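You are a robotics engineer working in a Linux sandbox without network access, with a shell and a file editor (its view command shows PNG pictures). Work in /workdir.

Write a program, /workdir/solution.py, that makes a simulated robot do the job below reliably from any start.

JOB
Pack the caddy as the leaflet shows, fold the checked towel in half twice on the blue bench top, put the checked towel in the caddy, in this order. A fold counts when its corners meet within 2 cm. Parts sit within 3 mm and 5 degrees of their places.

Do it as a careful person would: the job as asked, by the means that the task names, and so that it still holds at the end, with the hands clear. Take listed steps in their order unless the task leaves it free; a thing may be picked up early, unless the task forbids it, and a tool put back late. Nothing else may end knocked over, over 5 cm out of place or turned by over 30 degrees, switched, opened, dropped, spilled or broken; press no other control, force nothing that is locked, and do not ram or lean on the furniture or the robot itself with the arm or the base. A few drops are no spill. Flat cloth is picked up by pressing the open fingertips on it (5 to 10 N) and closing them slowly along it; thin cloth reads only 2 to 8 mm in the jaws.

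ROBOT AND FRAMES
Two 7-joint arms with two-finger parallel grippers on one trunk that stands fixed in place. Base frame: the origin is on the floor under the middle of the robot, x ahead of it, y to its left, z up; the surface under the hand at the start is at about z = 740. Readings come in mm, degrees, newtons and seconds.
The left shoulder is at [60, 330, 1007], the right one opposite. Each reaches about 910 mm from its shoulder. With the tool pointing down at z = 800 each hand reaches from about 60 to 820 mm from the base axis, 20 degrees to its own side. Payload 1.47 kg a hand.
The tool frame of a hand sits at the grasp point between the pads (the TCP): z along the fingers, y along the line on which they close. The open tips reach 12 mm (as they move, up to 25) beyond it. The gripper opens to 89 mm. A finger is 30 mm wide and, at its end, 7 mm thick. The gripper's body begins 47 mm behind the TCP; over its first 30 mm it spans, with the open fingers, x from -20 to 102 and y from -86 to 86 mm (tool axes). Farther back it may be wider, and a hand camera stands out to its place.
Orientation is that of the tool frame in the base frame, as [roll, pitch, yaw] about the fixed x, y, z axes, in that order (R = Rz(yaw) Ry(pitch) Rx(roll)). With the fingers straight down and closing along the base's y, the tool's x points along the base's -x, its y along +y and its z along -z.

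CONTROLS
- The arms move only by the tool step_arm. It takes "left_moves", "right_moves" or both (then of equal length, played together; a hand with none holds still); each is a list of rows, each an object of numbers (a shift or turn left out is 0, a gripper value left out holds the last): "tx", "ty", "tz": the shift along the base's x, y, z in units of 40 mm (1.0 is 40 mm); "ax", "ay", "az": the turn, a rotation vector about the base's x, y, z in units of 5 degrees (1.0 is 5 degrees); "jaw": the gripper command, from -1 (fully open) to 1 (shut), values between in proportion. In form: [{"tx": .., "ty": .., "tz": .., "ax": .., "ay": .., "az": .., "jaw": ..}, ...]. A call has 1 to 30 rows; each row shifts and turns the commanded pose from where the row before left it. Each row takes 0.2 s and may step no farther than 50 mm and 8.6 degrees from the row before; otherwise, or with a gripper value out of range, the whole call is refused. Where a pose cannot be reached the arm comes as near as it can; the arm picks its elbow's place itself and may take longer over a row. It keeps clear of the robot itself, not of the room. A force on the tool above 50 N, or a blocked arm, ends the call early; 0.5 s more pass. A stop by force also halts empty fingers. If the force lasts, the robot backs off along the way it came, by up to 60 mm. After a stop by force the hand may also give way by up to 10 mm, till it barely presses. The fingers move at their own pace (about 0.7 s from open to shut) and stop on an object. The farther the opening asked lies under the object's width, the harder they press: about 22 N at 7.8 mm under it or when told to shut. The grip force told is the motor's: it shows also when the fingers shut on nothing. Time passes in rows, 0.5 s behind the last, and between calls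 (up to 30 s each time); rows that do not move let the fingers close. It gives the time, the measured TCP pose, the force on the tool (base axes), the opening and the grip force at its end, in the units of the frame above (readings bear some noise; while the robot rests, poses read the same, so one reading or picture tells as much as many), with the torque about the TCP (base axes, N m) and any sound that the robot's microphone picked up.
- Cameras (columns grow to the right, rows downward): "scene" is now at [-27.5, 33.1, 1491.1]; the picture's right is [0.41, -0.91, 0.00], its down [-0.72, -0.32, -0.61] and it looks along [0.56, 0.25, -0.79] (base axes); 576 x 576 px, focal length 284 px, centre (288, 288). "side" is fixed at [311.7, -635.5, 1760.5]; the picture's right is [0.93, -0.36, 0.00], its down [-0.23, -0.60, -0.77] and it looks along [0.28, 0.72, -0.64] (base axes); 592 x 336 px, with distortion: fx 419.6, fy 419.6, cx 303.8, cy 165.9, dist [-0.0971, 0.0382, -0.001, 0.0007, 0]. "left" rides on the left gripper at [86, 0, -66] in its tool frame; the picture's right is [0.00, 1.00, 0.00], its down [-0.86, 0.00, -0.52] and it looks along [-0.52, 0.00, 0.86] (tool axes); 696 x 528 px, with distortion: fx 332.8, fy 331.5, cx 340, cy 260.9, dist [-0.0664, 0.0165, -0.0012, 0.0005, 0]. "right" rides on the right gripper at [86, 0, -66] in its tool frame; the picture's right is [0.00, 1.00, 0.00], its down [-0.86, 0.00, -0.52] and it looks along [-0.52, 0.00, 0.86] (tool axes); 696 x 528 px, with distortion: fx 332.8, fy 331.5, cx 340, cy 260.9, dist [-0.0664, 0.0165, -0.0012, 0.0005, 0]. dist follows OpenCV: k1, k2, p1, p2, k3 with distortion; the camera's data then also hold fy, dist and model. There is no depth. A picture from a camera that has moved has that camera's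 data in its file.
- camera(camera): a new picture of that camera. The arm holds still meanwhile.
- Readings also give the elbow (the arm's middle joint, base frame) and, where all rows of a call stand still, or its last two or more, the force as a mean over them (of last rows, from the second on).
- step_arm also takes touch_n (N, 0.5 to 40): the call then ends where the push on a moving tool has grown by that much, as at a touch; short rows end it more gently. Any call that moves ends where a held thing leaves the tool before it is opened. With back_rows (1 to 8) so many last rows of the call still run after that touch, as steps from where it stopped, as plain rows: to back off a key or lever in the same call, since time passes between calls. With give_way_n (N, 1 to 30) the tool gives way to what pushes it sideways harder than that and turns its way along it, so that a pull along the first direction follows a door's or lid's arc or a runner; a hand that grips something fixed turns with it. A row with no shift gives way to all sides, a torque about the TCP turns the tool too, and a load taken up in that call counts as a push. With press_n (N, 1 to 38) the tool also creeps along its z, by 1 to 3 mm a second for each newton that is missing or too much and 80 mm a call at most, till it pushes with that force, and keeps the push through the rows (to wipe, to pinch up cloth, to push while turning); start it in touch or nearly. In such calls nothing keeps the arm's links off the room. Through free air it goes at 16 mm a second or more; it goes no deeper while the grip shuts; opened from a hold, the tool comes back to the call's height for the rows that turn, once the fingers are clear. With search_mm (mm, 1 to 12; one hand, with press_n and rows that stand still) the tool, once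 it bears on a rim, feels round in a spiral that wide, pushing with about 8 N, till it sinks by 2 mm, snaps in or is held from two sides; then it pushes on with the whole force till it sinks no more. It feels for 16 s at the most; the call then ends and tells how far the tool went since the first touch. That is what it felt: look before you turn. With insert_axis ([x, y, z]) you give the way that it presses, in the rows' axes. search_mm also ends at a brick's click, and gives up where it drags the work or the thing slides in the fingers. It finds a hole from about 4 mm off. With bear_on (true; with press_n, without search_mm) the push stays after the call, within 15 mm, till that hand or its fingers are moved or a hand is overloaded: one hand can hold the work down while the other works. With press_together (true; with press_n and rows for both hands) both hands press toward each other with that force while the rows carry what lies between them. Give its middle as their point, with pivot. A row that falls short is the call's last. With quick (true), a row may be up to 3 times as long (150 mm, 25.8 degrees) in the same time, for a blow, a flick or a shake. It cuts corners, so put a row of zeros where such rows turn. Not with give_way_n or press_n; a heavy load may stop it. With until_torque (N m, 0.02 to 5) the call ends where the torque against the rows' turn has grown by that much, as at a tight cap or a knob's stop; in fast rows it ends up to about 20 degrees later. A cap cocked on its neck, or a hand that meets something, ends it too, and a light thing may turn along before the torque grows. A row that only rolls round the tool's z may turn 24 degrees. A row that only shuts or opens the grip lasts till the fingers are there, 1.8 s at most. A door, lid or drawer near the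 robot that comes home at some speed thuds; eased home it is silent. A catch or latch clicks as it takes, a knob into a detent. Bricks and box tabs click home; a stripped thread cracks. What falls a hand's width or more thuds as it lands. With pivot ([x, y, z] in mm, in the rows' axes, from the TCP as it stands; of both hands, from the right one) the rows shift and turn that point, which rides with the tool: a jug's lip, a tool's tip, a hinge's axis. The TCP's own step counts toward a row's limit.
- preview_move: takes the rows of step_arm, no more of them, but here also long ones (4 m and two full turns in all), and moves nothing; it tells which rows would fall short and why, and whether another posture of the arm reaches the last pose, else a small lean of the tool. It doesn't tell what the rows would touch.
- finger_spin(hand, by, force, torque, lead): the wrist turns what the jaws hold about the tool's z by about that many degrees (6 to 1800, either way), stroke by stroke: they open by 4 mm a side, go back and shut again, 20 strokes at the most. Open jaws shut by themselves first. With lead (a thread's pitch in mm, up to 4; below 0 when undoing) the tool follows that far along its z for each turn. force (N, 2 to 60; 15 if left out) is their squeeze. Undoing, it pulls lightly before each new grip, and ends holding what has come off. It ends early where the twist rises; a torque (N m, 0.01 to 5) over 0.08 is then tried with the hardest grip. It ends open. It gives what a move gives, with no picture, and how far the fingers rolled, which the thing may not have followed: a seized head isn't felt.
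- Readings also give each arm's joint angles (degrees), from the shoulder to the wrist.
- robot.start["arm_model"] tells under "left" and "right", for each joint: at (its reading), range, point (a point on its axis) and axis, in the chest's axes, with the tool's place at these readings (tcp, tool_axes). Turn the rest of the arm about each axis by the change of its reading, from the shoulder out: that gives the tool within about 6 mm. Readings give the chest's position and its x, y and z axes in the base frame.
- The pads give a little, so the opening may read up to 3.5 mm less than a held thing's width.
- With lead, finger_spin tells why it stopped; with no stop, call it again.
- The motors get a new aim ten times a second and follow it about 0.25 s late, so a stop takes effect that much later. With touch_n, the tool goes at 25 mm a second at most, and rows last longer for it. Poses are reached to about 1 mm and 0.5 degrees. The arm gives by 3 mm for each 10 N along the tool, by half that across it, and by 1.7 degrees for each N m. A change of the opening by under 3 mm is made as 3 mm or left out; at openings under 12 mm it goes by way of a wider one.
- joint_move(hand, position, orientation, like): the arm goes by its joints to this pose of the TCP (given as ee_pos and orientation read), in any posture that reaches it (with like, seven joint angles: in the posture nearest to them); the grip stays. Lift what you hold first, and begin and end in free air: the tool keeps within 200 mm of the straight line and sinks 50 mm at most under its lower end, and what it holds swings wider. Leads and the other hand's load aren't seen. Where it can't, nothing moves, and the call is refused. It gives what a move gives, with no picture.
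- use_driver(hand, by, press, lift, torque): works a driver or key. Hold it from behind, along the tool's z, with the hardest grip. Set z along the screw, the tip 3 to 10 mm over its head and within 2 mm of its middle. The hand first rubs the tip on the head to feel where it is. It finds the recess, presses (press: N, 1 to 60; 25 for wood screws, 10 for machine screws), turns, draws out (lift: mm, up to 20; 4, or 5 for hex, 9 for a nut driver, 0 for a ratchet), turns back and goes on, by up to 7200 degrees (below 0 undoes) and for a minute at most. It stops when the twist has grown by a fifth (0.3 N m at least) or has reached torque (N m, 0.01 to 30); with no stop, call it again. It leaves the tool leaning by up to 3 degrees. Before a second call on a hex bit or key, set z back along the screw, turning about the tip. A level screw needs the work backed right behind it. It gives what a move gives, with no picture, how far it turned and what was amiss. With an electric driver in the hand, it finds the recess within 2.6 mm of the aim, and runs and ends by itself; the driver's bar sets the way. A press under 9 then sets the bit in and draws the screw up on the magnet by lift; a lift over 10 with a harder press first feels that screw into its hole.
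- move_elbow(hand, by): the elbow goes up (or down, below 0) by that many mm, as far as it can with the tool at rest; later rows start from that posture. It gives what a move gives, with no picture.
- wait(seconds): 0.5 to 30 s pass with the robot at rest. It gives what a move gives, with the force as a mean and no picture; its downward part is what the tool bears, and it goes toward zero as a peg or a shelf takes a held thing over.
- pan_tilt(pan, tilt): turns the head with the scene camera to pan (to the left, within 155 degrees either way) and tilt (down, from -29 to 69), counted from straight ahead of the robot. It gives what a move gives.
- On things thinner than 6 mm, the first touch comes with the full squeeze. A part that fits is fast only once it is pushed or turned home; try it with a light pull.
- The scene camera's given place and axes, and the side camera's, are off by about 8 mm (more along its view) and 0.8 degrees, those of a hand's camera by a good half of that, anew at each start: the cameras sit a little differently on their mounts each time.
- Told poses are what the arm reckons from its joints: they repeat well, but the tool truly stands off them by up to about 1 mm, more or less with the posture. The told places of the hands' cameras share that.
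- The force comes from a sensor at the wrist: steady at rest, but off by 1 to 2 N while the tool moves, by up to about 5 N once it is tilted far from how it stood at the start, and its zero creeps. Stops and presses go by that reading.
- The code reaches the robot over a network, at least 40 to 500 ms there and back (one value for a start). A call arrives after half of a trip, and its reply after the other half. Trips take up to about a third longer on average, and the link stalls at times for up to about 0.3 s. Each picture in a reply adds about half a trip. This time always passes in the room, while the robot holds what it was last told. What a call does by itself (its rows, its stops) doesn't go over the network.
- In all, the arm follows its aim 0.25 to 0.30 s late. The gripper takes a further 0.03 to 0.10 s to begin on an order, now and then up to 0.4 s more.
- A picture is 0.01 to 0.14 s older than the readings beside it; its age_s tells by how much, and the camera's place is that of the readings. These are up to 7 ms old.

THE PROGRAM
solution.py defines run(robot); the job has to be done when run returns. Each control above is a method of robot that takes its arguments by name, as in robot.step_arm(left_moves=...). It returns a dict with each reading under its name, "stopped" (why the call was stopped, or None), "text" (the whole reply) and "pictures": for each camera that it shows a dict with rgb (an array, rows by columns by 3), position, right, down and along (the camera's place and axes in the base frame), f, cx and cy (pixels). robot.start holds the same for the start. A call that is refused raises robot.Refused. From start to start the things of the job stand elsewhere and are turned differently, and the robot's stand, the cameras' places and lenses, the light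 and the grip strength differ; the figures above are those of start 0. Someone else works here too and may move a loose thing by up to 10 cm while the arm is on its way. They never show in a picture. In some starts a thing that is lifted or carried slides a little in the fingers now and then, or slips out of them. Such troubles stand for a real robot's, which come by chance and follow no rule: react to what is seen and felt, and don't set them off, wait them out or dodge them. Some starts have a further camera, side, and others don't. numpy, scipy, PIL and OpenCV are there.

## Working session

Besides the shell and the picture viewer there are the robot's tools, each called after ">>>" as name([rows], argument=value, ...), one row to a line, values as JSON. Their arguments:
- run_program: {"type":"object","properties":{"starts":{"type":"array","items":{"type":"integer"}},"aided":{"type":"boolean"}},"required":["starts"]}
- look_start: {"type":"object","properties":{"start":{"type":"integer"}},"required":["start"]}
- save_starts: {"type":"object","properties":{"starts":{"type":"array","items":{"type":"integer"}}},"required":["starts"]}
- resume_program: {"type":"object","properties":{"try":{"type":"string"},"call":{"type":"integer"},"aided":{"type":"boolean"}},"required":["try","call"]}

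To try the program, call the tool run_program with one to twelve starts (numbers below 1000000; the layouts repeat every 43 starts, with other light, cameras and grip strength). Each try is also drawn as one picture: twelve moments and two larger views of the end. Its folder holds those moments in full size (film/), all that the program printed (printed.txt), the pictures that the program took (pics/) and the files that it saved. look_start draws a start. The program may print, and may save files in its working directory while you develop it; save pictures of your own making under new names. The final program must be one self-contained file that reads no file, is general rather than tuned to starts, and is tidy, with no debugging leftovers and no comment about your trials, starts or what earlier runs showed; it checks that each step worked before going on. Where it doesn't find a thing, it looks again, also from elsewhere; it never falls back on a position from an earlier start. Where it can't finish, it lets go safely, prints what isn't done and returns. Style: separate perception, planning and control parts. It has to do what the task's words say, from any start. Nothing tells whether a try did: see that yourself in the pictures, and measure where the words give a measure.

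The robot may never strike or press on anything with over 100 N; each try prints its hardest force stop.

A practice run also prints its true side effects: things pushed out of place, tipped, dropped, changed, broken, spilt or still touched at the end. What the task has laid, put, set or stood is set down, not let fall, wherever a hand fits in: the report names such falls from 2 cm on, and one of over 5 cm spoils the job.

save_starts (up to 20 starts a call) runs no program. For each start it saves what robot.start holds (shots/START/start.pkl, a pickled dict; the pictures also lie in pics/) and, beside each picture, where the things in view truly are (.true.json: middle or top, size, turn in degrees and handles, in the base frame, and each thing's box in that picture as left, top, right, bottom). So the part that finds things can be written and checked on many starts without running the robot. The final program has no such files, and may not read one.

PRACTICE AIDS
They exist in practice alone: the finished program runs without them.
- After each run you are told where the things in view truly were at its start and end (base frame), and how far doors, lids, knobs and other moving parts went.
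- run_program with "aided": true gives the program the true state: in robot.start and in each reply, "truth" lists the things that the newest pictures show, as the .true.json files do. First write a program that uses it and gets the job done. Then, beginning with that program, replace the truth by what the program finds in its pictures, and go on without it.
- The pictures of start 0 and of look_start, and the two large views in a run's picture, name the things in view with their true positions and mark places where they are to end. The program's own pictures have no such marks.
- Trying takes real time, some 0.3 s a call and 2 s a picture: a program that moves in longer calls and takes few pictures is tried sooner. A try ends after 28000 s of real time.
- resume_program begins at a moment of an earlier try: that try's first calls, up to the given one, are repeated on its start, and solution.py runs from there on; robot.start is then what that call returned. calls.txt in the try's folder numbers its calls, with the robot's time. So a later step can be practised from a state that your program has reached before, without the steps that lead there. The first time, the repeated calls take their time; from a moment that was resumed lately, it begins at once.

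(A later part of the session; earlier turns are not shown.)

```bash
cd /workdir; ls; cat build.sh; wc -l src/*.py; ls dev; ls runs 2>/dev/null | tail -20
```

```text
build.sh
dev
pics
runs
shots
solution.py
src
start0
view
#!/bin/bash
# build.sh [final]
cd /workdir; python - "$@" <<'PY'
import sys
parts=['a_base','b1_view','b2_caddy','b3_parts','b4_bench','c_plan','d_ctrl','e_job']
s='\n\n\n'.join(open(f'src/{p}.py').read().strip('\n') for p in parts)+'\n'
if 'final' not in sys.argv: s+=open('dev/wrapdev.py').read()
for a in sys.argv[1:]:
    if a.endswith('.py'): s+=open(a).read()
open('solution.py','w').write(s); compile(s,'s','exec'); print(len(s.splitlines()),'lines')
PY
  244 src/a_base.py
  153 src/b1_view.py
   76 src/b2_caddy.py
  154 src/b3_parts.py
   72 src/b4_bench.py
  360 src/c_plan.py
  121 src/d_ctrl.py
  516 src/e_job.py
 1696 total
ba0.py
common.py
draw0.py
ed.py
exp1.py
exp2.py
exp3.py
exp4.py
exp_p1.py
exp_p2.py
exp_t2.py
exp_t3.py
exp_t4.py
exp_t5.py
exp_t6.py
exp_t7.py
exp_t8.py
explib.py
gains.pkl
keys.py
kin.py
knock.py
lastpics.py
lay.py
layouts.pkl
leaf.py
m0.npy
mkresume.py
mounts.pkl
multi.py
pl.py
post.py
py
seats.py
see_exp.py
seepics.py
spread.py
t_bench.py
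t_cad.py
t_col.py
t_dim.py
t_parts.py
t_parts2.py
t_plan.py
tab.py
tail.py
tow.py
tow2.py
v.py
wrapdev.py
026_start16
026_start18
026_start20
026_start23
026_start24
027_start20
028_start18
029_start20
030_start18
031_start20
032_start18
033_start18
034_start14
035_start24
036_start14
037_start14
038_start24
039_start14
040_start24
041_start18
```

```bash
cd /workdir; cat src/a_base.py src/b1_view.py src/b2_caddy.py
```

```text
"""Pack the caddy as its leaflet shows, fold the checked towel twice and lay it in the caddy's tray.

Lengths are in mm and angles in degrees, along the base's axes, but heights count from the bench top.
A pose is [x, y, z, azimuth, tilt, roll]: the tool's x (the camera's side) points to the azimuth, a
tilt leans the fingers that way, and a roll leans them 90 degrees to the left of it.
"""
from dataclasses import dataclass, field, replace
from functools import cached_property, lru_cache
from itertools import islice, product

import cv2
import numpy as np
from scipy.optimize import least_squares
from scipy.spatial.transform import Rotation


# ======================================================================================
# The things of the job
# ======================================================================================

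@dataclass(frozen=True)
class Kind:
    """A part. Its profile lists, from the foot up, (top height, lower radius, upper radius, colour).
    Its mark is the colour to look for and the height at which it shows."""
    name: str
    seat: tuple
    profile: tuple
    tip_height: float
    grip_radius: float
    mark: tuple
    on_peg: bool = False

    @property
    def height(self):
        return self.profile[-1][0]

    @property
    def radius(self):
        return max(section[1] for section in self.profile)

    @property
    def stands_on_head(self):
        return self.profile[-1][2] > 0.8 * self.radius and self.profile != self.profile[:1]

    @property
    def sections(self):
        bottoms = [0] + [section[0] for section in self.profile]
        return [(bottom, *section) for bottom, section in zip(bottoms, self.profile)]


# In the leaflet's order, with their seats in the caddy's frame.
KINDS = (
    Kind("tape roll", (-30.1, 126.1), ((19, 27, 27, "yellow"),), 2.5, 27, ("yellow", 19), on_peg=True),
    Kind("oil bottle", (-94.1, 126.1), ((21, 17, 17, "amber"), (57, 17, 17, "label"), (66, 17, 17, "amber"),
                                        (77, 17, 8, "amber"), (110, 8, 3, "red")), 44, 17, ("amber", 66)),
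    Kind("torch", (94.1, 126.1), ((26, 20, 20, "black"), (36, 20, 14, "black"), (108, 14, 14, "red"),
                                  (110, 7, 7, "black")), 48, 14, ("red", 85)),
    Kind("capacitor", (32.0, 126.1), ((60, 14, 14, "white"), (69, 8, 8, None)), 29, 14, ("white", 50)),
    Kind("solder tube", (-30.1, 65.1), ((63, 11, 11, "label"), (74, 11.5, 11.5, "orange")), 36, 11.5, ("orange", 70)),
    Kind("grease tin", (-94.1, 65.1), ((1, 23, 23, "white"), (47, 24, 24, "green")), 26, 24, ("green", 24)),
    Kind("fuse tube", (94.1, 65.1), ((20, 13, 13, "purple"), (41, 13, 13, "label"), (54, 13.5, 13.5, "purple")),
         26, 13.5, ("purple", 50)),
    Kind("wire reel", (32.0, 65.1), ((4, 22, 22, "blue"), (46, 21, 21, "copper"), (50, 22, 22, "blue")),
         26, 22, ("copper", 25)),
)

# Each colour is one or more ranges of hue, saturation and value, once the bench has been given BENCH_RGB.
BENCH_RGB = np.array([74.0, 92.0, 108.0])
COLOURS = {
    "bench": [(198, 216, 0.16, 0.42, 45, 170)],
    "wood": [(24, 37, 0.28, 0.6, 45, 215)],
    "cloth": [(-12, 15, 0.2, 0.75, 75, 400), (-180, 180, 0, 0.22, 165, 400)],
    "check": [(-12, 12, 0.4, 0.72, 75, 400)],
    "white": [(-180, 180, 0, 0.14, 70, 400)],
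    "label": [(-180, 180, 0, 0.2, 45, 400)],
    "black": [(-180, 180, 0, 1, 0, 50)],
    "red": [(-8, 9, 0.5, 0.9, 45, 400)],
    "copper": [(14, 26, 0.63, 1, 35, 400)],
    "orange": [(21, 33, 0.6, 0.85, 100, 400), (21, 58, 0.28, 0.7, 230, 400)],
    "amber": [(38, 55, 0.42, 0.85, 45, 400)],
    "yellow": [(42, 53, 0.55, 0.95, 60, 400), (42, 62, 0.3, 0.95, 230, 400)],
    "green": [(128, 160, 0.22, 0.6, 35, 400)],
    "blue": [(209, 224, 0.47, 0.8, 40, 400), (209, 224, 0.25, 0.8, 185, 400)],
    "purple": [(236, 275, 0.18, 0.55, 40, 400)],
}

USUAL_BENCH_HEIGHT = 835.0
BENCH_SIZE = (810.0, 1080.0)
WORK_MIDDLE = np.array([550.0, 270.0])
CADDY_HALF = (128.3, 158.3)
BLOCK_FROM_Y = 34.0
BLOCK_Z, WALL_Z, FLOOR_Z, PEG_Z = 30.0, 39.5, 8.0, 52.0
PEG_RADIUS, HOLE_PLAY = 15.5, 0.5
TRAY_MIDDLE, TRAY_HALF = (0.0, -58.0), (119.0, 91.0)
LEAFLET_HALF_WIDTH, LEAFLET_DEPTH, LEAFLET_HEIGHT, LEAFLET_LEAN = 210.0, 193.0, 265.0, 134.0

TOWEL_Z, OVERHANG, TOWARD_CORNERS = 1.5, 20.0, 36.0

SIDE = {"left": 1, "right": -1}
SHOULDER = {"left": np.array([60.0, 330.0, 172.0]), "right": np.array([60.0, -330.0, 172.0])}
FULL_OPENING, TIP_LENGTH = 89.0, 24.5
CAMERA_IN_HAND = np.array([86.0, 0.0, -66.0])
UP = np.array([0.0, 0.0, 1.0])


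class Trouble(Exception):
    """A step did not work."""


# ======================================================================================
# Geometry
# ======================================================================================

def wrap(angle):
    return (angle + 180) % 360 - 180


def heading(angle):
    return np.array([np.cos(np.radians(angle)), np.sin(np.radians(angle))])


def bearing(vector):
    return float(np.degrees(np.arctan2(vector[1], vector[0])))


def length(vector):
    return float(np.linalg.norm(vector))


def unit(vectors):
    return vectors / np.maximum(np.linalg.norm(vectors, axis=-1, keepdims=True), 1e-9)


def at_height(points, z):
    points = np.asarray(points, float)[..., :2]
    return np.concatenate([points, np.broadcast_to(z, points.shape[:-1])[..., None]], -1)


def pose_of(x, y, z, azimuth=0.0, tilt=0.0, roll=0.0):
    return np.array([x, y, z, azimuth, tilt, roll], float)


def shifted(pose, x=0.0, y=0.0, z=0.0):
    return pose + pose_of(x, y, z)


def axes_of(pose):
    return Rotation.from_euler("xyz", [180 + pose[5], -pose[4], pose[3]], degrees=True).as_matrix()


def between(start, goal, step, turn):
    """Evenly spaced poses after start, up to goal."""
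    change = goal - start
    count = int(max(1, np.ceil(length(change[:3]) / step), np.ceil(length(change[3:]) / turn)))
    return [start + change * k / count for k in range(1, count + 1)]


def tip_reach(opening):
    """How far the fingertips reach beyond the TCP."""
    return np.sqrt(55 ** 2 - (opening / 2 - 9) ** 2) - 30.04


@dataclass(frozen=True)
class Frame:
    """A place and a turn in the plane of the bench."""
    x: float
    y: float
    yaw: float

    @property
    def origin(self):
        return np.array([self.x, self.y])

    @property
    def axes(self):
        return np.array([heading(self.yaw), heading(self.yaw + 90)])

    def to_base(self, points):
        return np.asarray(points, float)[..., :2] @ self.axes + self.origin

    def to_local(self, points):
        return (np.asarray(points, float)[..., :2] - self.origin) @ self.axes.T


@dataclass(frozen=True)
class Part:
    """Where a part is: the middle of its foot, and its axis from there."""
    kind: Kind
    foot: np.ndarray
    axis: np.ndarray = field(default_factory=UP.copy)

    @property
    def middle(self):
        return self.foot + self.axis * self.kind.height / 2

    @property
    def lean(self):
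        return float(np.degrees(np.arccos(np.clip(self.axis[2], -1, 1))))

    @property
    def lying(self):
        return 45 < self.lean < 135

    @property
    def points(self):
        """Points on the rims of its sections."""
        across = unit(np.cross(self.axis, [0.6, 0.8, 0.01]))
        ring = heading(np.arange(0, 360, 30)).T @ [across, np.cross(self.axis, across)]
        return np.concatenate([self.foot + self.axis * height + ring * radius for bottom, top, lower, upper, _ in self.kind.sections
                               for height, radius in ((bottom, lower), (top, upper))])

    @property
    def ground(self):
        return self.middle[2] - (self.kind.radius if self.lying else self.kind.height / 2)

    def carried(self, start, goal):
        """The part after the hand that holds it has gone from one pose to another."""
        turn = axes_of(goal) @ axes_of(start).T
        return Part(self.kind, goal[:3] + turn @ (self.foot - start[:3]), turn @ self.axis)


def seated(kind, caddy):
    return Part(kind, at_height(caddy.to_base(kind.seat), BLOCK_Z if kind.on_peg else FLOOR_Z))


def finger_outline(opening):
    """A finger's outer side from its tip to the gripper's body, as (half width in x, y, z) in the tool frame."""
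    half, tip = opening / 2, tip_reach(opening)
    knuckle = (np.interp(opening, [18, 45, 89], [61, 72, 86]), np.interp(opening, [18, 45, 89], [-38, -46, -65]))
    return np.array([(15, half + 7.5, tip), (15, half + 10, tip - 20), (16, half + 26, tip - 42),
                     (20, *knuckle), (24, 54, -100)])


def rectangle(x0, x1, y0, y1):
    return np.array([(x0, y0), (x1, y0), (x1, y1), (x0, y1)], float)


def box_points(low, high, spacing):
    """Points on the faces of a box."""
    ticks = [np.linspace(a, b, int(np.ceil((b - a) / spacing)) + 1) for a, b in zip(low, high)]
    points = np.stack(np.meshgrid(*ticks), -1).reshape(-1, 3)
    return points[((points == low) | (points == high)).any(1)]


# ======================================================================================
# Perception: pictures
# ======================================================================================

def colour_likeness(shades, colour):
    def within(value, low, high, fade):
        return np.clip(1 - np.maximum(low - value, value - high) / fade, 0, 1)

    hue, saturation, value = cv2.split(shades)
    return np.max([within(wrap(hue - (h0 + h1) / 2), (h0 - h1) / 2, (h1 - h0) / 2, 7) * within(saturation, s0, s1, 0.09)
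                   * within(value, v0, v1, 25) for h0, h1, s0, s1, v0, v1 in COLOURS[colour]], 0).astype(np.float32)


def white_balance(views):
    """The gains that give the bench top its known colour."""
    pixels = np.concatenate([view.rgb[::4, ::4][view.free[::4, ::4] > 0] for view in views]) + 1
    blueness = pixels[:, 2] / pixels[:, 0]
    return BENCH_RGB / np.median(pixels[blueness > np.percentile(blueness, 62)], 0)


class View:
    """A picture of the left hand's camera, rid of its distortion, with the hand's pose and opening."""

    def __init__(self, picture, pose, opening, level, mount, gains):
        self.lens = np.array([[picture["f"], 0, picture["cx"]], [0, picture.get("fy", picture["f"]), picture["cy"]], [0, 0, 1]])
        self.size = picture["rgb"].shape[1::-1]
        maps = cv2.initUndistortRectifyMap(self.lens, np.array(picture.get("dist", np.zeros(5)), float), None,
                                           self.lens, self.size, cv2.CV_32FC1)
        self.rgb = cv2.GaussianBlur(cv2.remap(picture["rgb"].astype(np.float32), *maps, cv2.INTER_CUBIC,
                                              borderMode=cv2.BORDER_REPLICATE), (0, 0), 0.7).clip(0, 255)
        self.told_position = np.array(picture["position"]) - UP * level
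        self.told_axes = Rotation.from_matrix(np.column_stack([picture[axis] for axis in ("right", "down", "along")])).as_matrix()
        self.pose, self.opening, self.gains = pose, opening, gains
        self.likenesses = {}
        self.calibrate(mount)

    def calibrate(self, mount):
        """Takes the mount as known, or as unknown if it is None."""
        self.remount(np.zeros(6) if mount is None else mount)
        self.free = self.beside_hand(24 if mount is None else 4)

    def remount(self, mount):
        """Corrects the camera's told place by a shift and a turn in its own axes."""
        self.position = self.told_position + self.told_axes @ mount[:3]
        self.axes = self.told_axes @ Rotation.from_rotvec(mount[3:6], degrees=True).as_matrix()

    def project(self, points):
        seen = (np.asarray(points) - self.position) @ self.axes @ self.lens.T
        return np.clip(seen[..., :2] / np.maximum(seen[..., 2:], 1.0), -4000, 4000)

    def on_plane(self, pixels, z):
        rays = at_height(pixels, 1.0) @ np.linalg.inv(self.lens).T @ self.axes.T
        return self.position + rays * ((z - self.position[2]) / np.minimum(rays[..., 2:], -0.05))

    def sample(self, image, pixels):
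        """The image's values at the pixels, and zero outside it."""
        flat = np.asarray(pixels, np.float32).reshape(-1, 2)
        padded = np.concatenate([flat, np.zeros((-len(flat) % 512 or 512, 2), np.float32)]).reshape(-1, 512, 2)
        values = cv2.remap(image, padded, None, cv2.INTER_LINEAR)
        return values.reshape(-1, *image.shape[2:])[:len(flat)].reshape(*pixels.shape[:-1], *image.shape[2:])

    def blank(self, value=0.0):
        return np.full(self.size[::-1], value, np.float32)

    def paint(self, image, points, value, grow=0):
        """Fills the outline of the points' convex hull."""
        hull = cv2.convexHull(np.round(self.project(points) * 8).astype(np.int32))
        cv2.fillConvexPoly(image, hull, value, shift=3)
        if grow:
            cv2.polylines(image, [hull], True, value, 2 * grow, shift=3)
        return image

    def beside_hand(self, grow):
        """One where the picture shows something other than the hand itself."""
        free = self.blank(1.0)
        outline, axes = finger_outline(self.opening), axes_of(self.pose)
        inner = np.interp(outline[:, 2], [-47, tip_reach(self.opening) - 40], [5, self.opening / 2])
        for side in (-1, 1):
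            rings = [[(across * x, side * edge, z) for across in (-1, 1) for edge in (y, inside)]
                     for (x, y, z), inside in zip(outline, inner)]
            for ring, following in zip(rings, rings[1:]):
                self.paint(free, self.pose[:3] + np.array(ring + following) @ axes.T, 0.0, grow)
        self.paint(free, self.pose[:3] + box_points((-22, -52, -70), (22, 52, -47), 200) @ axes.T, 0.0, grow)
        free[[0, 1, -2, -1]] = free[:, [0, 1, -2, -1]] = 0
        return free

    @cached_property
    def shades(self):
        return cv2.cvtColor((self.rgb * self.gains + 3).astype(np.float32), cv2.COLOR_RGB2HSV)

    @cached_property
    def slopes(self):
        """The products xx, xy and yy of the picture's slopes, summed over its colours."""
        levels = np.log(self.rgb * self.gains + 15).astype(np.float32)
        x, y = (cv2.Sobel(levels, -1, *order, scale=1 / 8) for order in ((1, 0), (0, 1)))
        return cv2.GaussianBlur(np.dstack([(x * x).sum(2), (x * y).sum(2), (y * y).sum(2)]), (0, 0), 0.7)

    def likeness(self, colour):
        """How much each pixel has the colour, from 0 to 1."""
        if colour not in self.likenesses:
            self.likenesses[colour] = colour_likeness(self.shades, colour)
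        return self.likenesses[colour]


def from_above(views, colour, middle, reach, z, scale):
    """How much a level square round middle has the colour, from -1 to 1, and zero where no picture shows it.
    Rows run along x and columns along y."""
    ticks = np.arange(-(reach // scale), reach // scale + 1) * scale
    points = at_height(np.stack(np.meshgrid(ticks, ticks, indexing="ij"), -1) + middle[:2], z)
    votes = sum(view.sample(np.dstack([(2 * view.likeness(colour) - 1) * view.free, view.free]), view.project(points))
                for view in views)
    return votes[..., 0] / np.maximum(votes[..., 1], 1)


def find_pattern(views, pattern, middle, reach, z, yaws, scale=3):
    """For each yaw the best place, within reach of middle, for a level pattern of (colour, weight, outline) patches.
    Gives (score up to 1, frame), best first."""
    half = int(max(np.linalg.norm(outline, axis=1).max() for _, _, outline in pattern) // scale) + 1
    plans = {colour: from_above(views, colour, middle, reach + half * scale, z, scale) for colour, _, _ in pattern}
    found = []
    for yaw in yaws:
        scores = 0
        for colour, plan in plans.items():
            kernel = np.zeros((2 * half + 1,) * 2, np.float32)
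            for _, weight, outline in (patch for patch in pattern if patch[0] == colour):
                corners = (Frame(0, 0, yaw).to_base(outline) / scale + half)[:, ::-1]
                patch = cv2.fillConvexPoly(np.zeros_like(kernel), np.round(corners * 16).astype(np.int32), 1.0, shift=4)
                kernel += patch * weight / patch.sum()
            scores = scores + cv2.matchTemplate(plan, kernel, cv2.TM_CCORR)
        place = (np.array(np.unravel_index(np.argmax(scores), scores.shape)) - len(scores) // 2) * scale + middle[:2]
        found.append((scores.max() / sum(abs(weight) for _, weight, _ in pattern), Frame(*place, yaw)))
    return sorted(found, key=lambda item: -item[0])


def find_edges(view, image, free, points, across, span):
    """Where the image falls most steeply within span pixels of each point, going across.
    Gives those pixels, the edge's normals in the picture and which of them were found."""
    pixels = view.project(points)
    along = unit(view.project(points + np.cross(across, UP)) - pixels)
    normals = along @ [[0, 1], [-1, 0]]
    normals *= np.sign(np.sum(normals * (view.project(points + across) - pixels), 1))[:, None]
    offsets = np.arange(-span - 1.5, span + 1.6, 0.5)
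    lines = pixels[:, None] + offsets[:, None] * normals[:, None]
    values = sum(view.sample(image, lines + slide * along[:, None]) for slide in (-1.5, 0, 1.5)) / 3
    falls = values[:, :-4] - values[:, 4:]
    best = np.clip(np.argmax(falls * (1 - 0.3 * (offsets[2:-2] / span) ** 2), 1), 1, falls.shape[1] - 2)
    before, peak, after = (falls[np.arange(len(points)), best + k] for k in (-1, 0, 1))
    fine = np.clip(0.5 * (before - after) / np.minimum(before - 2 * peak + after, -1e-6), -1, 1)
    visible = view.sample(free, lines).min(1) > 0.99
    found = visible & (peak > 5) & (peak >= before) & (peak >= after)
    return pixels + (offsets[2:-2][best] + 0.5 * fine)[:, None] * normals, normals, found, visible


# ======================================================================================
# Perception: the caddy, and the camera's place on the hand
# ======================================================================================

def outline_caddy(views, middle, reach, yaws):
    """The score and the rough frame of the caddy, from its wooden outline, which looks the same half a turn on."""
    x, y = CADDY_HALF
    pattern = [("wood", 2, rectangle(-x, x, -y, y))]
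    for side in (-1, 1):
        for weight, width in ((1, -15), (-1, 15)):
            pattern += [("wood", weight, rectangle(side * x, side * (x + width), -y, y)),
                        ("wood", weight, rectangle(-x, x, side * y, side * (y + width)))]
    return find_pattern(views, pattern, middle, reach, BLOCK_Z, yaws)[0]


def caddy_edges(view, caddy, packed):
    """The caddy's edges as (points, ways across them, the image that falls that way), in its own frame."""
    ring = np.array([heading(angle) for angle in range(0, 360, 10)])
    empty = [kind for kind in KINDS if not kind.on_peg and kind not in packed]
    rims = [at_height(np.array(kind.seat) + ring * (kind.profile[0][1] + HOLE_PLAY), BLOCK_Z) for kind in empty]
    eye = caddy.to_local(view.position)
    sides, outwards = [], []
    for axis in (0, 1):
        for sign in (-1, 1):
            points = np.zeros((24, 3))
            points[:, axis] = sign * CADDY_HALF[axis]
            points[:, 1 - axis] = np.linspace(-0.92, 0.92, 24) * CADDY_HALF[1 - axis]
            if sign * eye[axis] < CADDY_HALF[axis]:
                points[:, 2] = np.where(points[:, 1] < BLOCK_FROM_Y, WALL_Z, BLOCK_Z)
            sides.append(points)
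            outwards.append(np.tile(sign * np.eye(3)[axis], (24, 1)))
    edges = [(np.concatenate(sides), np.concatenate(outwards), view.rgb[..., 0] - view.rgb[..., 2])]
    if rims:
        edges.append((np.concatenate(rims), np.tile(at_height(-ring, 0), (len(rims), 1)), view.rgb[..., 0].copy()))
    return edges


def beside_parts(view, parts, grow=3):
    free = view.free.copy()
    for part in parts:
        view.paint(free, part.points, 0.0, grow)
    return free


def fit_caddy(views, scene, spans, mount=None):
    """Fits the caddy's edges to the pictures; given a mount, also the camera's place on the hand.
    Gives the caddy, how much higher it seems than it should, the mount and the share of edges that fit."""
    caddy = scene.caddy
    values = np.concatenate([[caddy.x, caddy.y, caddy.yaw, 0], [] if mount is None else mount])
    frees = [beside_parts(view, scene.parts) for view in views]
    edges = [caddy_edges(view, caddy, scene.packed) for view in views]
    trust = np.array([0, 0, 0, 0.3] if mount is None else [0, 0, 0, 0, 0.1, 0.1, 0.1, 1, 1, 1])

    def place(values, points):
        if mount is not None:
            for view in views:
                view.remount(values[4:])
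        return at_height(Frame(*values[:3]).to_base(points), points[:, 2] + values[3])

    def misses(values, matches):
        return np.concatenate([np.sum((view.project(place(values, points)) - pixels) * normals, 1)
                               for view, points, pixels, normals in matches] + [values * trust])

    for span in spans:
        matches, in_sight = [], 0
        for view, free, view_edges in zip(views, frees, edges):
            for points, across, image in view_edges:
                across = at_height(across[:, :2] @ Frame(*values[:3]).axes, 0)
                pixels, normals, found, visible = find_edges(view, image, free, place(values, points), across, span)
                matches.append((view, points[found], pixels[found], normals[found]))
                in_sight += visible.sum()
        values = least_squares(misses, values, args=(matches,), loss="cauchy", f_scale=max(0.5, span / 6), max_nfev=12).x
    fitting = np.sum(np.abs(misses(values, matches)[:-len(values)]) < 1.2)
    return Frame(*values[:3]), values[3], values[4:], fitting / max(in_sight, 30)
```

```bash
cd /workdir; cat src/b3_parts.py src/b4_bench.py src/d_ctrl.py
```

```text
# ======================================================================================
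# Perception: the parts
# ======================================================================================

@lru_cache(maxsize=None)
def model_of(kind):
    """A part as seen from its own x side. The skin: points, normals as long as their patches are large, colours.
    The rims: points, the normals of the two faces that meet there, colours. The flanks: radii, heights, colours."""
    skin, rims, flanks = [], [], []
    sections = kind.sections

    def normal(section, radial):
        return unit(radial * (section[1] - section[0]) + UP * (section[2] - section[3]))

    for index, section in enumerate(sections):
        bottom, top, lower, upper, colour = section
        if colour is None:
            continue
        following = sections[index + 1] if index + 1 < len(sections) else (top, top + 1, 0, 0, None)
        count = int(np.ceil((top - bottom) / 8))
        for share in (np.arange(count) + 0.5) / count:
            radius, height = lower + (upper - lower) * share, bottom + (top - bottom) * share
            flanks += [(side * radius, height, colour) for side in (-1, 1) if top - bottom > 5]
            for radial in at_height([heading(angle) for angle in (-60, -30, 0, 30, 60)], 0):
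                skin.append((radial * radius + UP * height, normal(section, radial) * radius * (top - bottom) / count * 0.6, colour))
        for index_round, radial in enumerate(at_height([heading(angle) for angle in range(0, 360, 15)], 0)):
            ends = [(top, upper, following[2], UP)] * (upper - following[2] > 2) + [(0, lower, 0, -UP)] * (index == 0)
            for height, outer, inner, outward_axis in ends:
                rims.append((radial * outer + UP * height, normal(section, radial), outward_axis, colour))
                if index_round % 2:
                    ring = radial * (0.78 * outer + 0.22 * inner) + UP * height
                    skin.append((ring, outward_axis * (outer ** 2 - inner ** 2) * np.pi / 12, colour))
            if upper - following[2] <= 2 and colour != following[4] and index_round % 2:
                rims.append((radial * upper + UP * top, normal(section, radial), normal(following, radial), colour))
    return [[np.array(column) for column in zip(*rows)] for rows in (skin, rims, flanks)]


def judge_part(view, free, kind, feet, axes, floor):
    """For each placing of a part: how well the picture agrees with it, and what share of it is in sight.
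    What lies below floor is hidden."""
    (skin, normals, skin_colours), (rims, first, second, rim_colours), (radii, heights, flank_colours) = model_of(kind)
    side = unit(np.cross(axes, view.position - feet))
    basis = np.stack([np.cross(side, axes), side, axes], 1)
    eye = np.einsum("nij,nj->ni", basis, view.position - feet)[:, None]

    def locate(points):
        placed = feet[:, None] + points @ basis
        pixels = view.project(placed)
        return pixels, view.sample(free, pixels), placed[..., 2] > floor - 1

    def likeness(pixels, colours):
        values = np.zeros(pixels.shape[:-1])
        for colour in set(colours):
            values[:, colours == colour] = view.sample(view.likeness(colour), pixels[:, colours == colour])
        return values

    def mean(values, weights):
        return np.sum(values * weights, 1) / np.maximum(weights.sum(1), 1e-3)

    pixels, seen, bare = locate(skin)
    facing = np.maximum(np.sum(normals * unit(eye - skin), -1), 0) * bare
    inside = mean(likeness(pixels, skin_colours), facing * seen)
    in_sight = mean(seen, facing)

    grazing = np.clip(np.abs(radii) / np.maximum(eye[..., 0], 1), 0, 1)
    flank_normals = np.stack([grazing, np.sign(radii) * np.sqrt(1 - grazing ** 2), 0 * grazing], -1)
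    faces = [np.sum(face * (eye - rims), -1) > 0 for face in (first, second)]
    steepness = eye[..., 0] / np.linalg.norm(eye - UP * heights[:, None], axis=-1) * (grazing < 1)
    count = len(feet)
    points = np.concatenate([np.tile(rims, (count, 1, 1)), flank_normals * np.abs(radii)[:, None] + UP * heights[:, None]], 1)
    tangents = np.concatenate([unit(np.cross(rims, UP)), np.tile(UP, (len(radii), 1))])
    outwards = np.concatenate([np.tile(unit(first + second), (count, 1, 1)), flank_normals], 1)
    shown = np.concatenate([faces[0] | faces[1], 2 * steepness], 1)
    outline = np.concatenate([faces[0] ^ faces[1], 2 * steepness], 1)
    pixels, seen, bare = locate(points)
    x, y = np.moveaxis(unit(view.project(feet[:, None] + (points + tangents) @ basis) - pixels), -1, 0)
    xx, xy, yy = np.moveaxis(view.sample(view.slopes, pixels), -1, 0)
    across, along = (np.sqrt(np.abs(value)) for value in (xx * y * y - 2 * xy * x * y + yy * x * x, xx * x * x + 2 * xy * x * y + yy * y * y))
    sharpness = np.maximum(across - along, 0)
    edges = mean(sharpness / (sharpness + 0.12), shown * seen * bare)
    pixels, seen, bare = locate(points + 4 * outwards)
    outside = mean(likeness(pixels, np.concatenate([rim_colours, flank_colours])), outline * seen)
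    return 0.6 * (inside - outside) + edges, in_sight


def rate_part(sights, kind, feet, axes, floor=-50.0):
    """The agreement of the (view, free pixels) pairs with each placing of a part."""
    judged = np.array([judge_part(view, free, kind, feet, axes, floor) for view, free in sights])
    return np.sum(judged[:, 0] * judged[:, 1], 0) / (judged[:, 1].sum(0) + 0.12)


def climb(rate, start, steps, rounds=(1, 1, 0.5, 0.5, 0.25, 0.25, 0.12)):
    """Improves values by ever finer grids round them. Gives their rating and the values."""
    grid = np.array(list(product((0, -1, 1, -2, 2), repeat=len(steps)))) * steps
    for share in rounds:
        ratings = rate(start + grid * share)
        start = start + grid[np.argmax(ratings)] * share
    return ratings.max(), start


def sights_of(views, parts, near=None):
    """The views, each with its pixels that are not taken by the parts; given a point, only by those in front of it."""
    return [(view, beside_parts(view, [part for part in parts if near is None
                                       or length(part.middle - view.position) < length(near - view.position)]))
            for view in views]


def placings(kind, values, ground, stance):
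    """Feet and axes of a part that stands (stance 1) or is upside down (-1) at rows of (x, y),
    or lies (0) with its mark at rows of (x, y, azimuth)."""
    if stance:
        return at_height(values, ground + kind.height * (stance < 0)), np.tile(UP * stance, (len(values), 1))
    axes = at_height(heading(values[:, 2]).T, 0)
    return at_height(values, ground + kind.radius) - axes * kind.mark[1], axes


def refine_part(sights, part, floor=-50.0):
    """The rating and the better place of a part that rests at its present height."""
    kind, stance = part.kind, round(part.axis[2])
    guess = part.foot[:2] if stance else [*(part.foot + part.axis * kind.mark[1])[:2], bearing(part.axis)]
    rating, values = climb(lambda rows: rate_part(sights, kind, *placings(kind, rows, part.ground, stance), floor),
                           np.array(guess), (2, 2, 5)[:len(guess)])
    feet, axes = placings(kind, values[None], part.ground, stance)
    return rating, Part(kind, feet[0], axes[0])


def share_in_sight(sights, part, floor=-50.0):
    return max(judge_part(view, free, part.kind, part.foot[None], part.axis[None], floor)[1][0] for view, free in sights)


def search_part(sights, kind, spots, stance):
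    """The rating and the place of the part in this stance at one of the spots (x, y, height of the ground)."""
    colour, height = kind.mark
    marks = spots + UP * (kind.radius, height, kind.height - height)[stance]
    near_marks = marks[:, None] + 0.8 * kind.grip_radius * at_height(heading(np.arange(0, 360, 90)).T, 0)
    votes = 0
    for view, free in sights:
        likeness = cv2.dilate(view.likeness(colour), np.ones((5, 5))) * free
        votes += np.column_stack([view.sample(likeness, view.project(near_marks)).mean(1), view.sample(free, view.project(marks))])
    shares = votes[:, 0] / (votes[:, 1] + 0.2)
    best = np.argsort(-shares)[:2500 if stance else 300]
    spots = spots[best[shares[best] > 0.15]]
    if not len(spots):
        return 0.0, None
    if not stance:
        spots = np.array([(x, y, azimuth, z) for x, y, z in spots for azimuth in range(0, 360, 20)])
    feet, axes = placings(kind, spots[:, :-1], spots[:, -1], stance)
    ratings = rate_part(sights, kind, feet, axes)
    results = []
    while len(results) < 4 and ratings.max() > 0:
        best = np.argmax(ratings)
        results.append(refine_part(sights, Part(kind, feet[best], axes[best])))
        ratings[(np.linalg.norm(feet - feet[best], axis=1) < 14) & (axes @ axes[best] > 0.8)] = 0
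    return max(results, key=lambda result: result[0], default=(0.0, None))
# ======================================================================================
# Perception: the bench, the leaflet and the towel
# ======================================================================================

def find_bench_corner(views):
    """The bench's near right corner, if its edges show. Their paint may be worn, so brightness has the last word."""
    near, right = -200, -300
    pattern = [("bench", 1, rectangle(near, near + 12, right, 400)), ("bench", -1, rectangle(near - 15, near, right, 400)),
               ("bench", -1, rectangle(near - 70, near - 20, right, 400)), ("cloth", -1, rectangle(near - 70, near - 20, right, 400)),
               ("bench", 1, rectangle(near, 300, right, right + 12)), ("bench", -1, rectangle(near, 300, right - 15, right))]
    corner = find_pattern(views, pattern, WORK_MIDDLE - (120, 90), 150, 0, [0])[0][1].to_base((near, right))
    for axis, channels, worn in ((0, (1, 1, 1), 10), (1, (0, 0, 1), 0)):
        across = -np.eye(3)[axis]
        points = at_height(corner, 0) + across * worn + np.arange(20, 700, 4)[:, None] * np.eye(3)[1 - axis]
        places = []
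        for view in views:
            bare = view.free * (cv2.dilate(view.likeness("check"), np.ones((9, 9))) < 0.5)
            pixels, _, found, _ = find_edges(view, view.rgb @ np.float32(channels), bare.astype(np.float32), points,
                                             np.tile(across, (len(points), 1)), 9)
            places.extend(view.on_plane(pixels[found], 0)[:, axis])
        agreeing = np.abs(np.subtract.outer(places, places)) < 1.5
        if len(places) < 20 or agreeing.sum(1).max() < 20:
            return None
        corner[axis] = np.mean(np.array(places)[agreeing[agreeing.sum(1).argmax()]])
    return corner


def find_leaflet(views):
    """The score and the frame of the leaflet: the middle of its front edge, with x pointing to its back."""
    half = LEAFLET_HALF_WIDTH
    pattern = [("white", 2, rectangle(2, 14, -half, half)), ("white", -2, rectangle(-20, -3, -half, half))]
    for side in (-1, 1):
        pattern += [("white", 0.5, rectangle(2, 14, side * (half - 40), side * (half - 3))),
                    ("white", -0.5, rectangle(-4, 8, side * (half + 8), side * (half + 45)))]
    return find_pattern(views, pattern, WORK_MIDDLE + (80, 350), 260, 0, range(-30, 31, 2))[0]


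def find_towel(views, middle, reach, z, scale=1.5):
    """Points on the outline of the checked cloth, if there is any within reach of middle."""
    def disc(diameter):
        return cv2.getStructuringElement(cv2.MORPH_ELLIPSE, (int(diameter / scale) | 1,) * 2)

    cloth, red = ((from_above(views, colour, middle, reach, z, scale) > 0).astype(np.uint8) for colour in ("cloth", "check"))
    cloth = cv2.morphologyEx(cloth & cv2.dilate(red, disc(60)), cv2.MORPH_CLOSE, disc(7))
    count, patches = cv2.connectedComponents(cv2.morphologyEx(cloth, cv2.MORPH_OPEN, disc(5)))
    reds = np.bincount(patches[(red > 0) & (patches > 0)], minlength=count) * scale ** 2
    if reds.max() < 2000:
        return None
    outline = max(cv2.findContours((patches == reds.argmax()).astype(np.uint8), cv2.RETR_EXTERNAL, cv2.CHAIN_APPROX_NONE)[0], key=len)
    return (outline[:, 0, ::-1] - len(patches) // 2) * scale + middle[:2]


def shows_all_round(views, outline, z):
    """Whether the pictures show what lies just outside the outline, so that it is not cut short."""
    outside = at_height(outline + 5 * unit(outline - outline.mean(0)), z)
    return np.mean(sum(view.sample(view.free, view.project(outside)) for view in views) < 0.5) < 0.01


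@dataclass(frozen=True)
class Cloth:
    """The smallest rectangle round the towel, and the towel's corners, from (-x, -y) round to (-x, +y)."""
    frame: Frame
    size: np.ndarray
    corners: np.ndarray

    @staticmethod
    def around(outline, yaw):
        """The rectangle's x is the side that points most nearly along yaw."""
        box = cv2.boxPoints(cv2.minAreaRect(outline.astype(np.float32)))
        frame = Frame(*box.mean(0), yaw + (bearing(box[1] - box[0]) - yaw + 45) % 90 - 45)
        local = frame.to_local(outline)
        return Cloth(frame, np.ptp(local, axis=0), outline[np.argmax(local @ rectangle(-1, 1, -1, 1).T, 0)])
# ======================================================================================
# Control
# ======================================================================================

EASY_POSTURE = [0.0, -10.0, 0.0, 105.0, 0.0, 90.0, 0.0]
WOUND, STUCK = 70, 130


def jaw_command(opening):
    return float(np.clip(1 - 2 * opening / FULL_OPENING, -1, 1))


def row_from(start, goal):
    turn = Rotation.from_matrix(axes_of(goal) @ axes_of(start).T).as_rotvec(degrees=True)
    return dict(zip(("tx", "ty", "tz", "ax", "ay", "az"), map(float, [*(goal - start)[:3] / 40, *turn / 5])))


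def pause(rows):
    return [{"tx": 0.0}] * rows


class Hands:
    """The two arms, moved by poses."""

    def __init__(self, robot):
        self.robot = robot
        self.level = USUAL_BENCH_HEIGHT
        self.state = robot.wait(seconds=0.5)

    def pose(self, hand):
        position = self.state[f"{hand}_ee_pos"] - UP * self.level
        roll, pitch, yaw = self.state[f"{hand}_orientation"]
        wound = outward(hand, position) + SIDE[hand] * self.state[f"{hand}_joint angles"][6]
        return pose_of(*position, wound + wrap(yaw - wound), -pitch, wrap(roll - 180))

    def opening(self, hand):
        return self.state[f"{hand}_grip_width"]

    def picture(self):
        return self.robot.camera(camera="left")["pictures"]["left"]

    def rows(self, paths, step, turn):
        """Rows that lead each hand through its poses, all hands in time with each other."""
        rows = {hand: [] for hand in paths}
        current = {hand: self.pose(hand) for hand in paths}
        for goals in zip(*paths.values()):
            count = max(len(between(current[hand], goal, step, turn)) for hand, goal in zip(paths, goals))
            for hand, goal in zip(paths, goals):
                poses = np.linspace(current[hand], goal, count + 1)
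                if length(goal - current[hand]) > 0.05 or len(paths) > 1:
                    rows[hand] += [row_from(a, b) for a, b in zip(poses, poses[1:])]
                current[hand] = goal
        return {hand: hand_rows or pause(1) for hand, hand_rows in rows.items()}

    def play(self, rows, **options):
        """Plays rows of any number. Tells why they were stopped, if they were."""
        for first in range(0, len(next(iter(rows.values()))), 30):
            self.state = self.robot.step_arm(**{f"{hand}_moves": rows[hand][first:first + 30] for hand in rows}, **options)
            if self.state["stopped"]:
                break
        return self.state["stopped"]

    def move_both(self, paths, step=40, turn=8, opening=None, settle=0):
        """Moves through free air, and checks the arrival."""
        rows = {hand: hand_rows + pause(settle) for hand, hand_rows in self.rows(paths, step, turn).items()}
        if opening is not None:
            rows = {hand: [dict(row, jaw=jaw_command(opening)) for row in hand_rows] for hand, hand_rows in rows.items()}
        stopped = self.play(rows)
        if stopped:
            raise Trouble(stopped)
        for hand, path in paths.items():
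            miss = self.pose(hand) - path[-1]
            if length(miss[:3]) > 9 or length(wrap(miss[3:])) > 5:
                raise Trouble(f"the {hand} hand did not get to its pose")

    def move(self, hand, *path, **options):
        self.move_both({hand: path}, **options)

    def feel(self, hand, goal, force, step=5):
        """Moves slowly toward goal. Tells whether the hand touched something on the way."""
        return bool(self.play(self.rows({hand: [goal]}, step, 4), touch_n=force))

    def grip(self, hands, openings, **options):
        """Takes the jaws through the openings, one a row."""
        self.play({hand: [{"jaw": jaw_command(opening)} for opening in openings] for hand in hands}, **options)

    def shut(self, hands, start, end, step, **options):
        """Closes the jaws slowly from one opening to another, and then grips."""
        self.grip(hands, [*np.arange(start, end, -step), 0, 0, 0, 0], **options)

    def holds(self, hand):
        return self.state[f"{hand}_gripper_force"] > 4 and self.opening(hand) > 1

    def push_home(self, hand, radius):
        """Presses down and feels round for a hole, and then lets the hand give way to what is left of the side load."""
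        self.play({hand: pause(3)}, press_n=10, search_mm=radius, insert_axis=[0, 0, -1])
        self.play({hand: pause(3)}, give_way_n=2)

    def put_down(self, hand):
        """Lowers what the hand holds till it rests, lets it go and rises."""
        if self.holds(hand):
            pose = self.pose(hand)
            self.feel(hand, pose_of(*pose[:2], TIP_LENGTH + 3, *pose[3:]), 3)
        self.grip([hand], [min(self.opening(hand) + 20, FULL_OPENING)] * 3)
        pose = self.pose(hand)
        rise = max(170 - pose[2], 0)
        inward = -heading(outward(hand, pose)) * max(-reach_to_spare(hand, shifted(pose, z=rise)), 0)
        self.play(self.rows({hand: [shifted(pose, z=rise / 2), shifted(pose, *inward, rise)]}, 20, 8))

    def winding(self, hand):
        """How far the shoulder's two turning joints have drifted from the middle of their ranges."""
        angles = self.state[f"{hand}_joint angles"]
        return max(abs(angles[0]) - 30, abs(angles[2]))

    def unwind(self, hand):
        """Takes the arm to its easy posture. The hand has to be far from everything."""
        try:
            self.state = self.robot.joint_move(hand=hand, position=list(map(float, self.state[f"{hand}_ee_pos"])), like=EASY_POSTURE,
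                                               orientation=list(map(float, self.state[f"{hand}_orientation"])))
        except self.robot.Refused as refusal:
            print(f"The {hand} arm keeps its posture: {refusal}")
```

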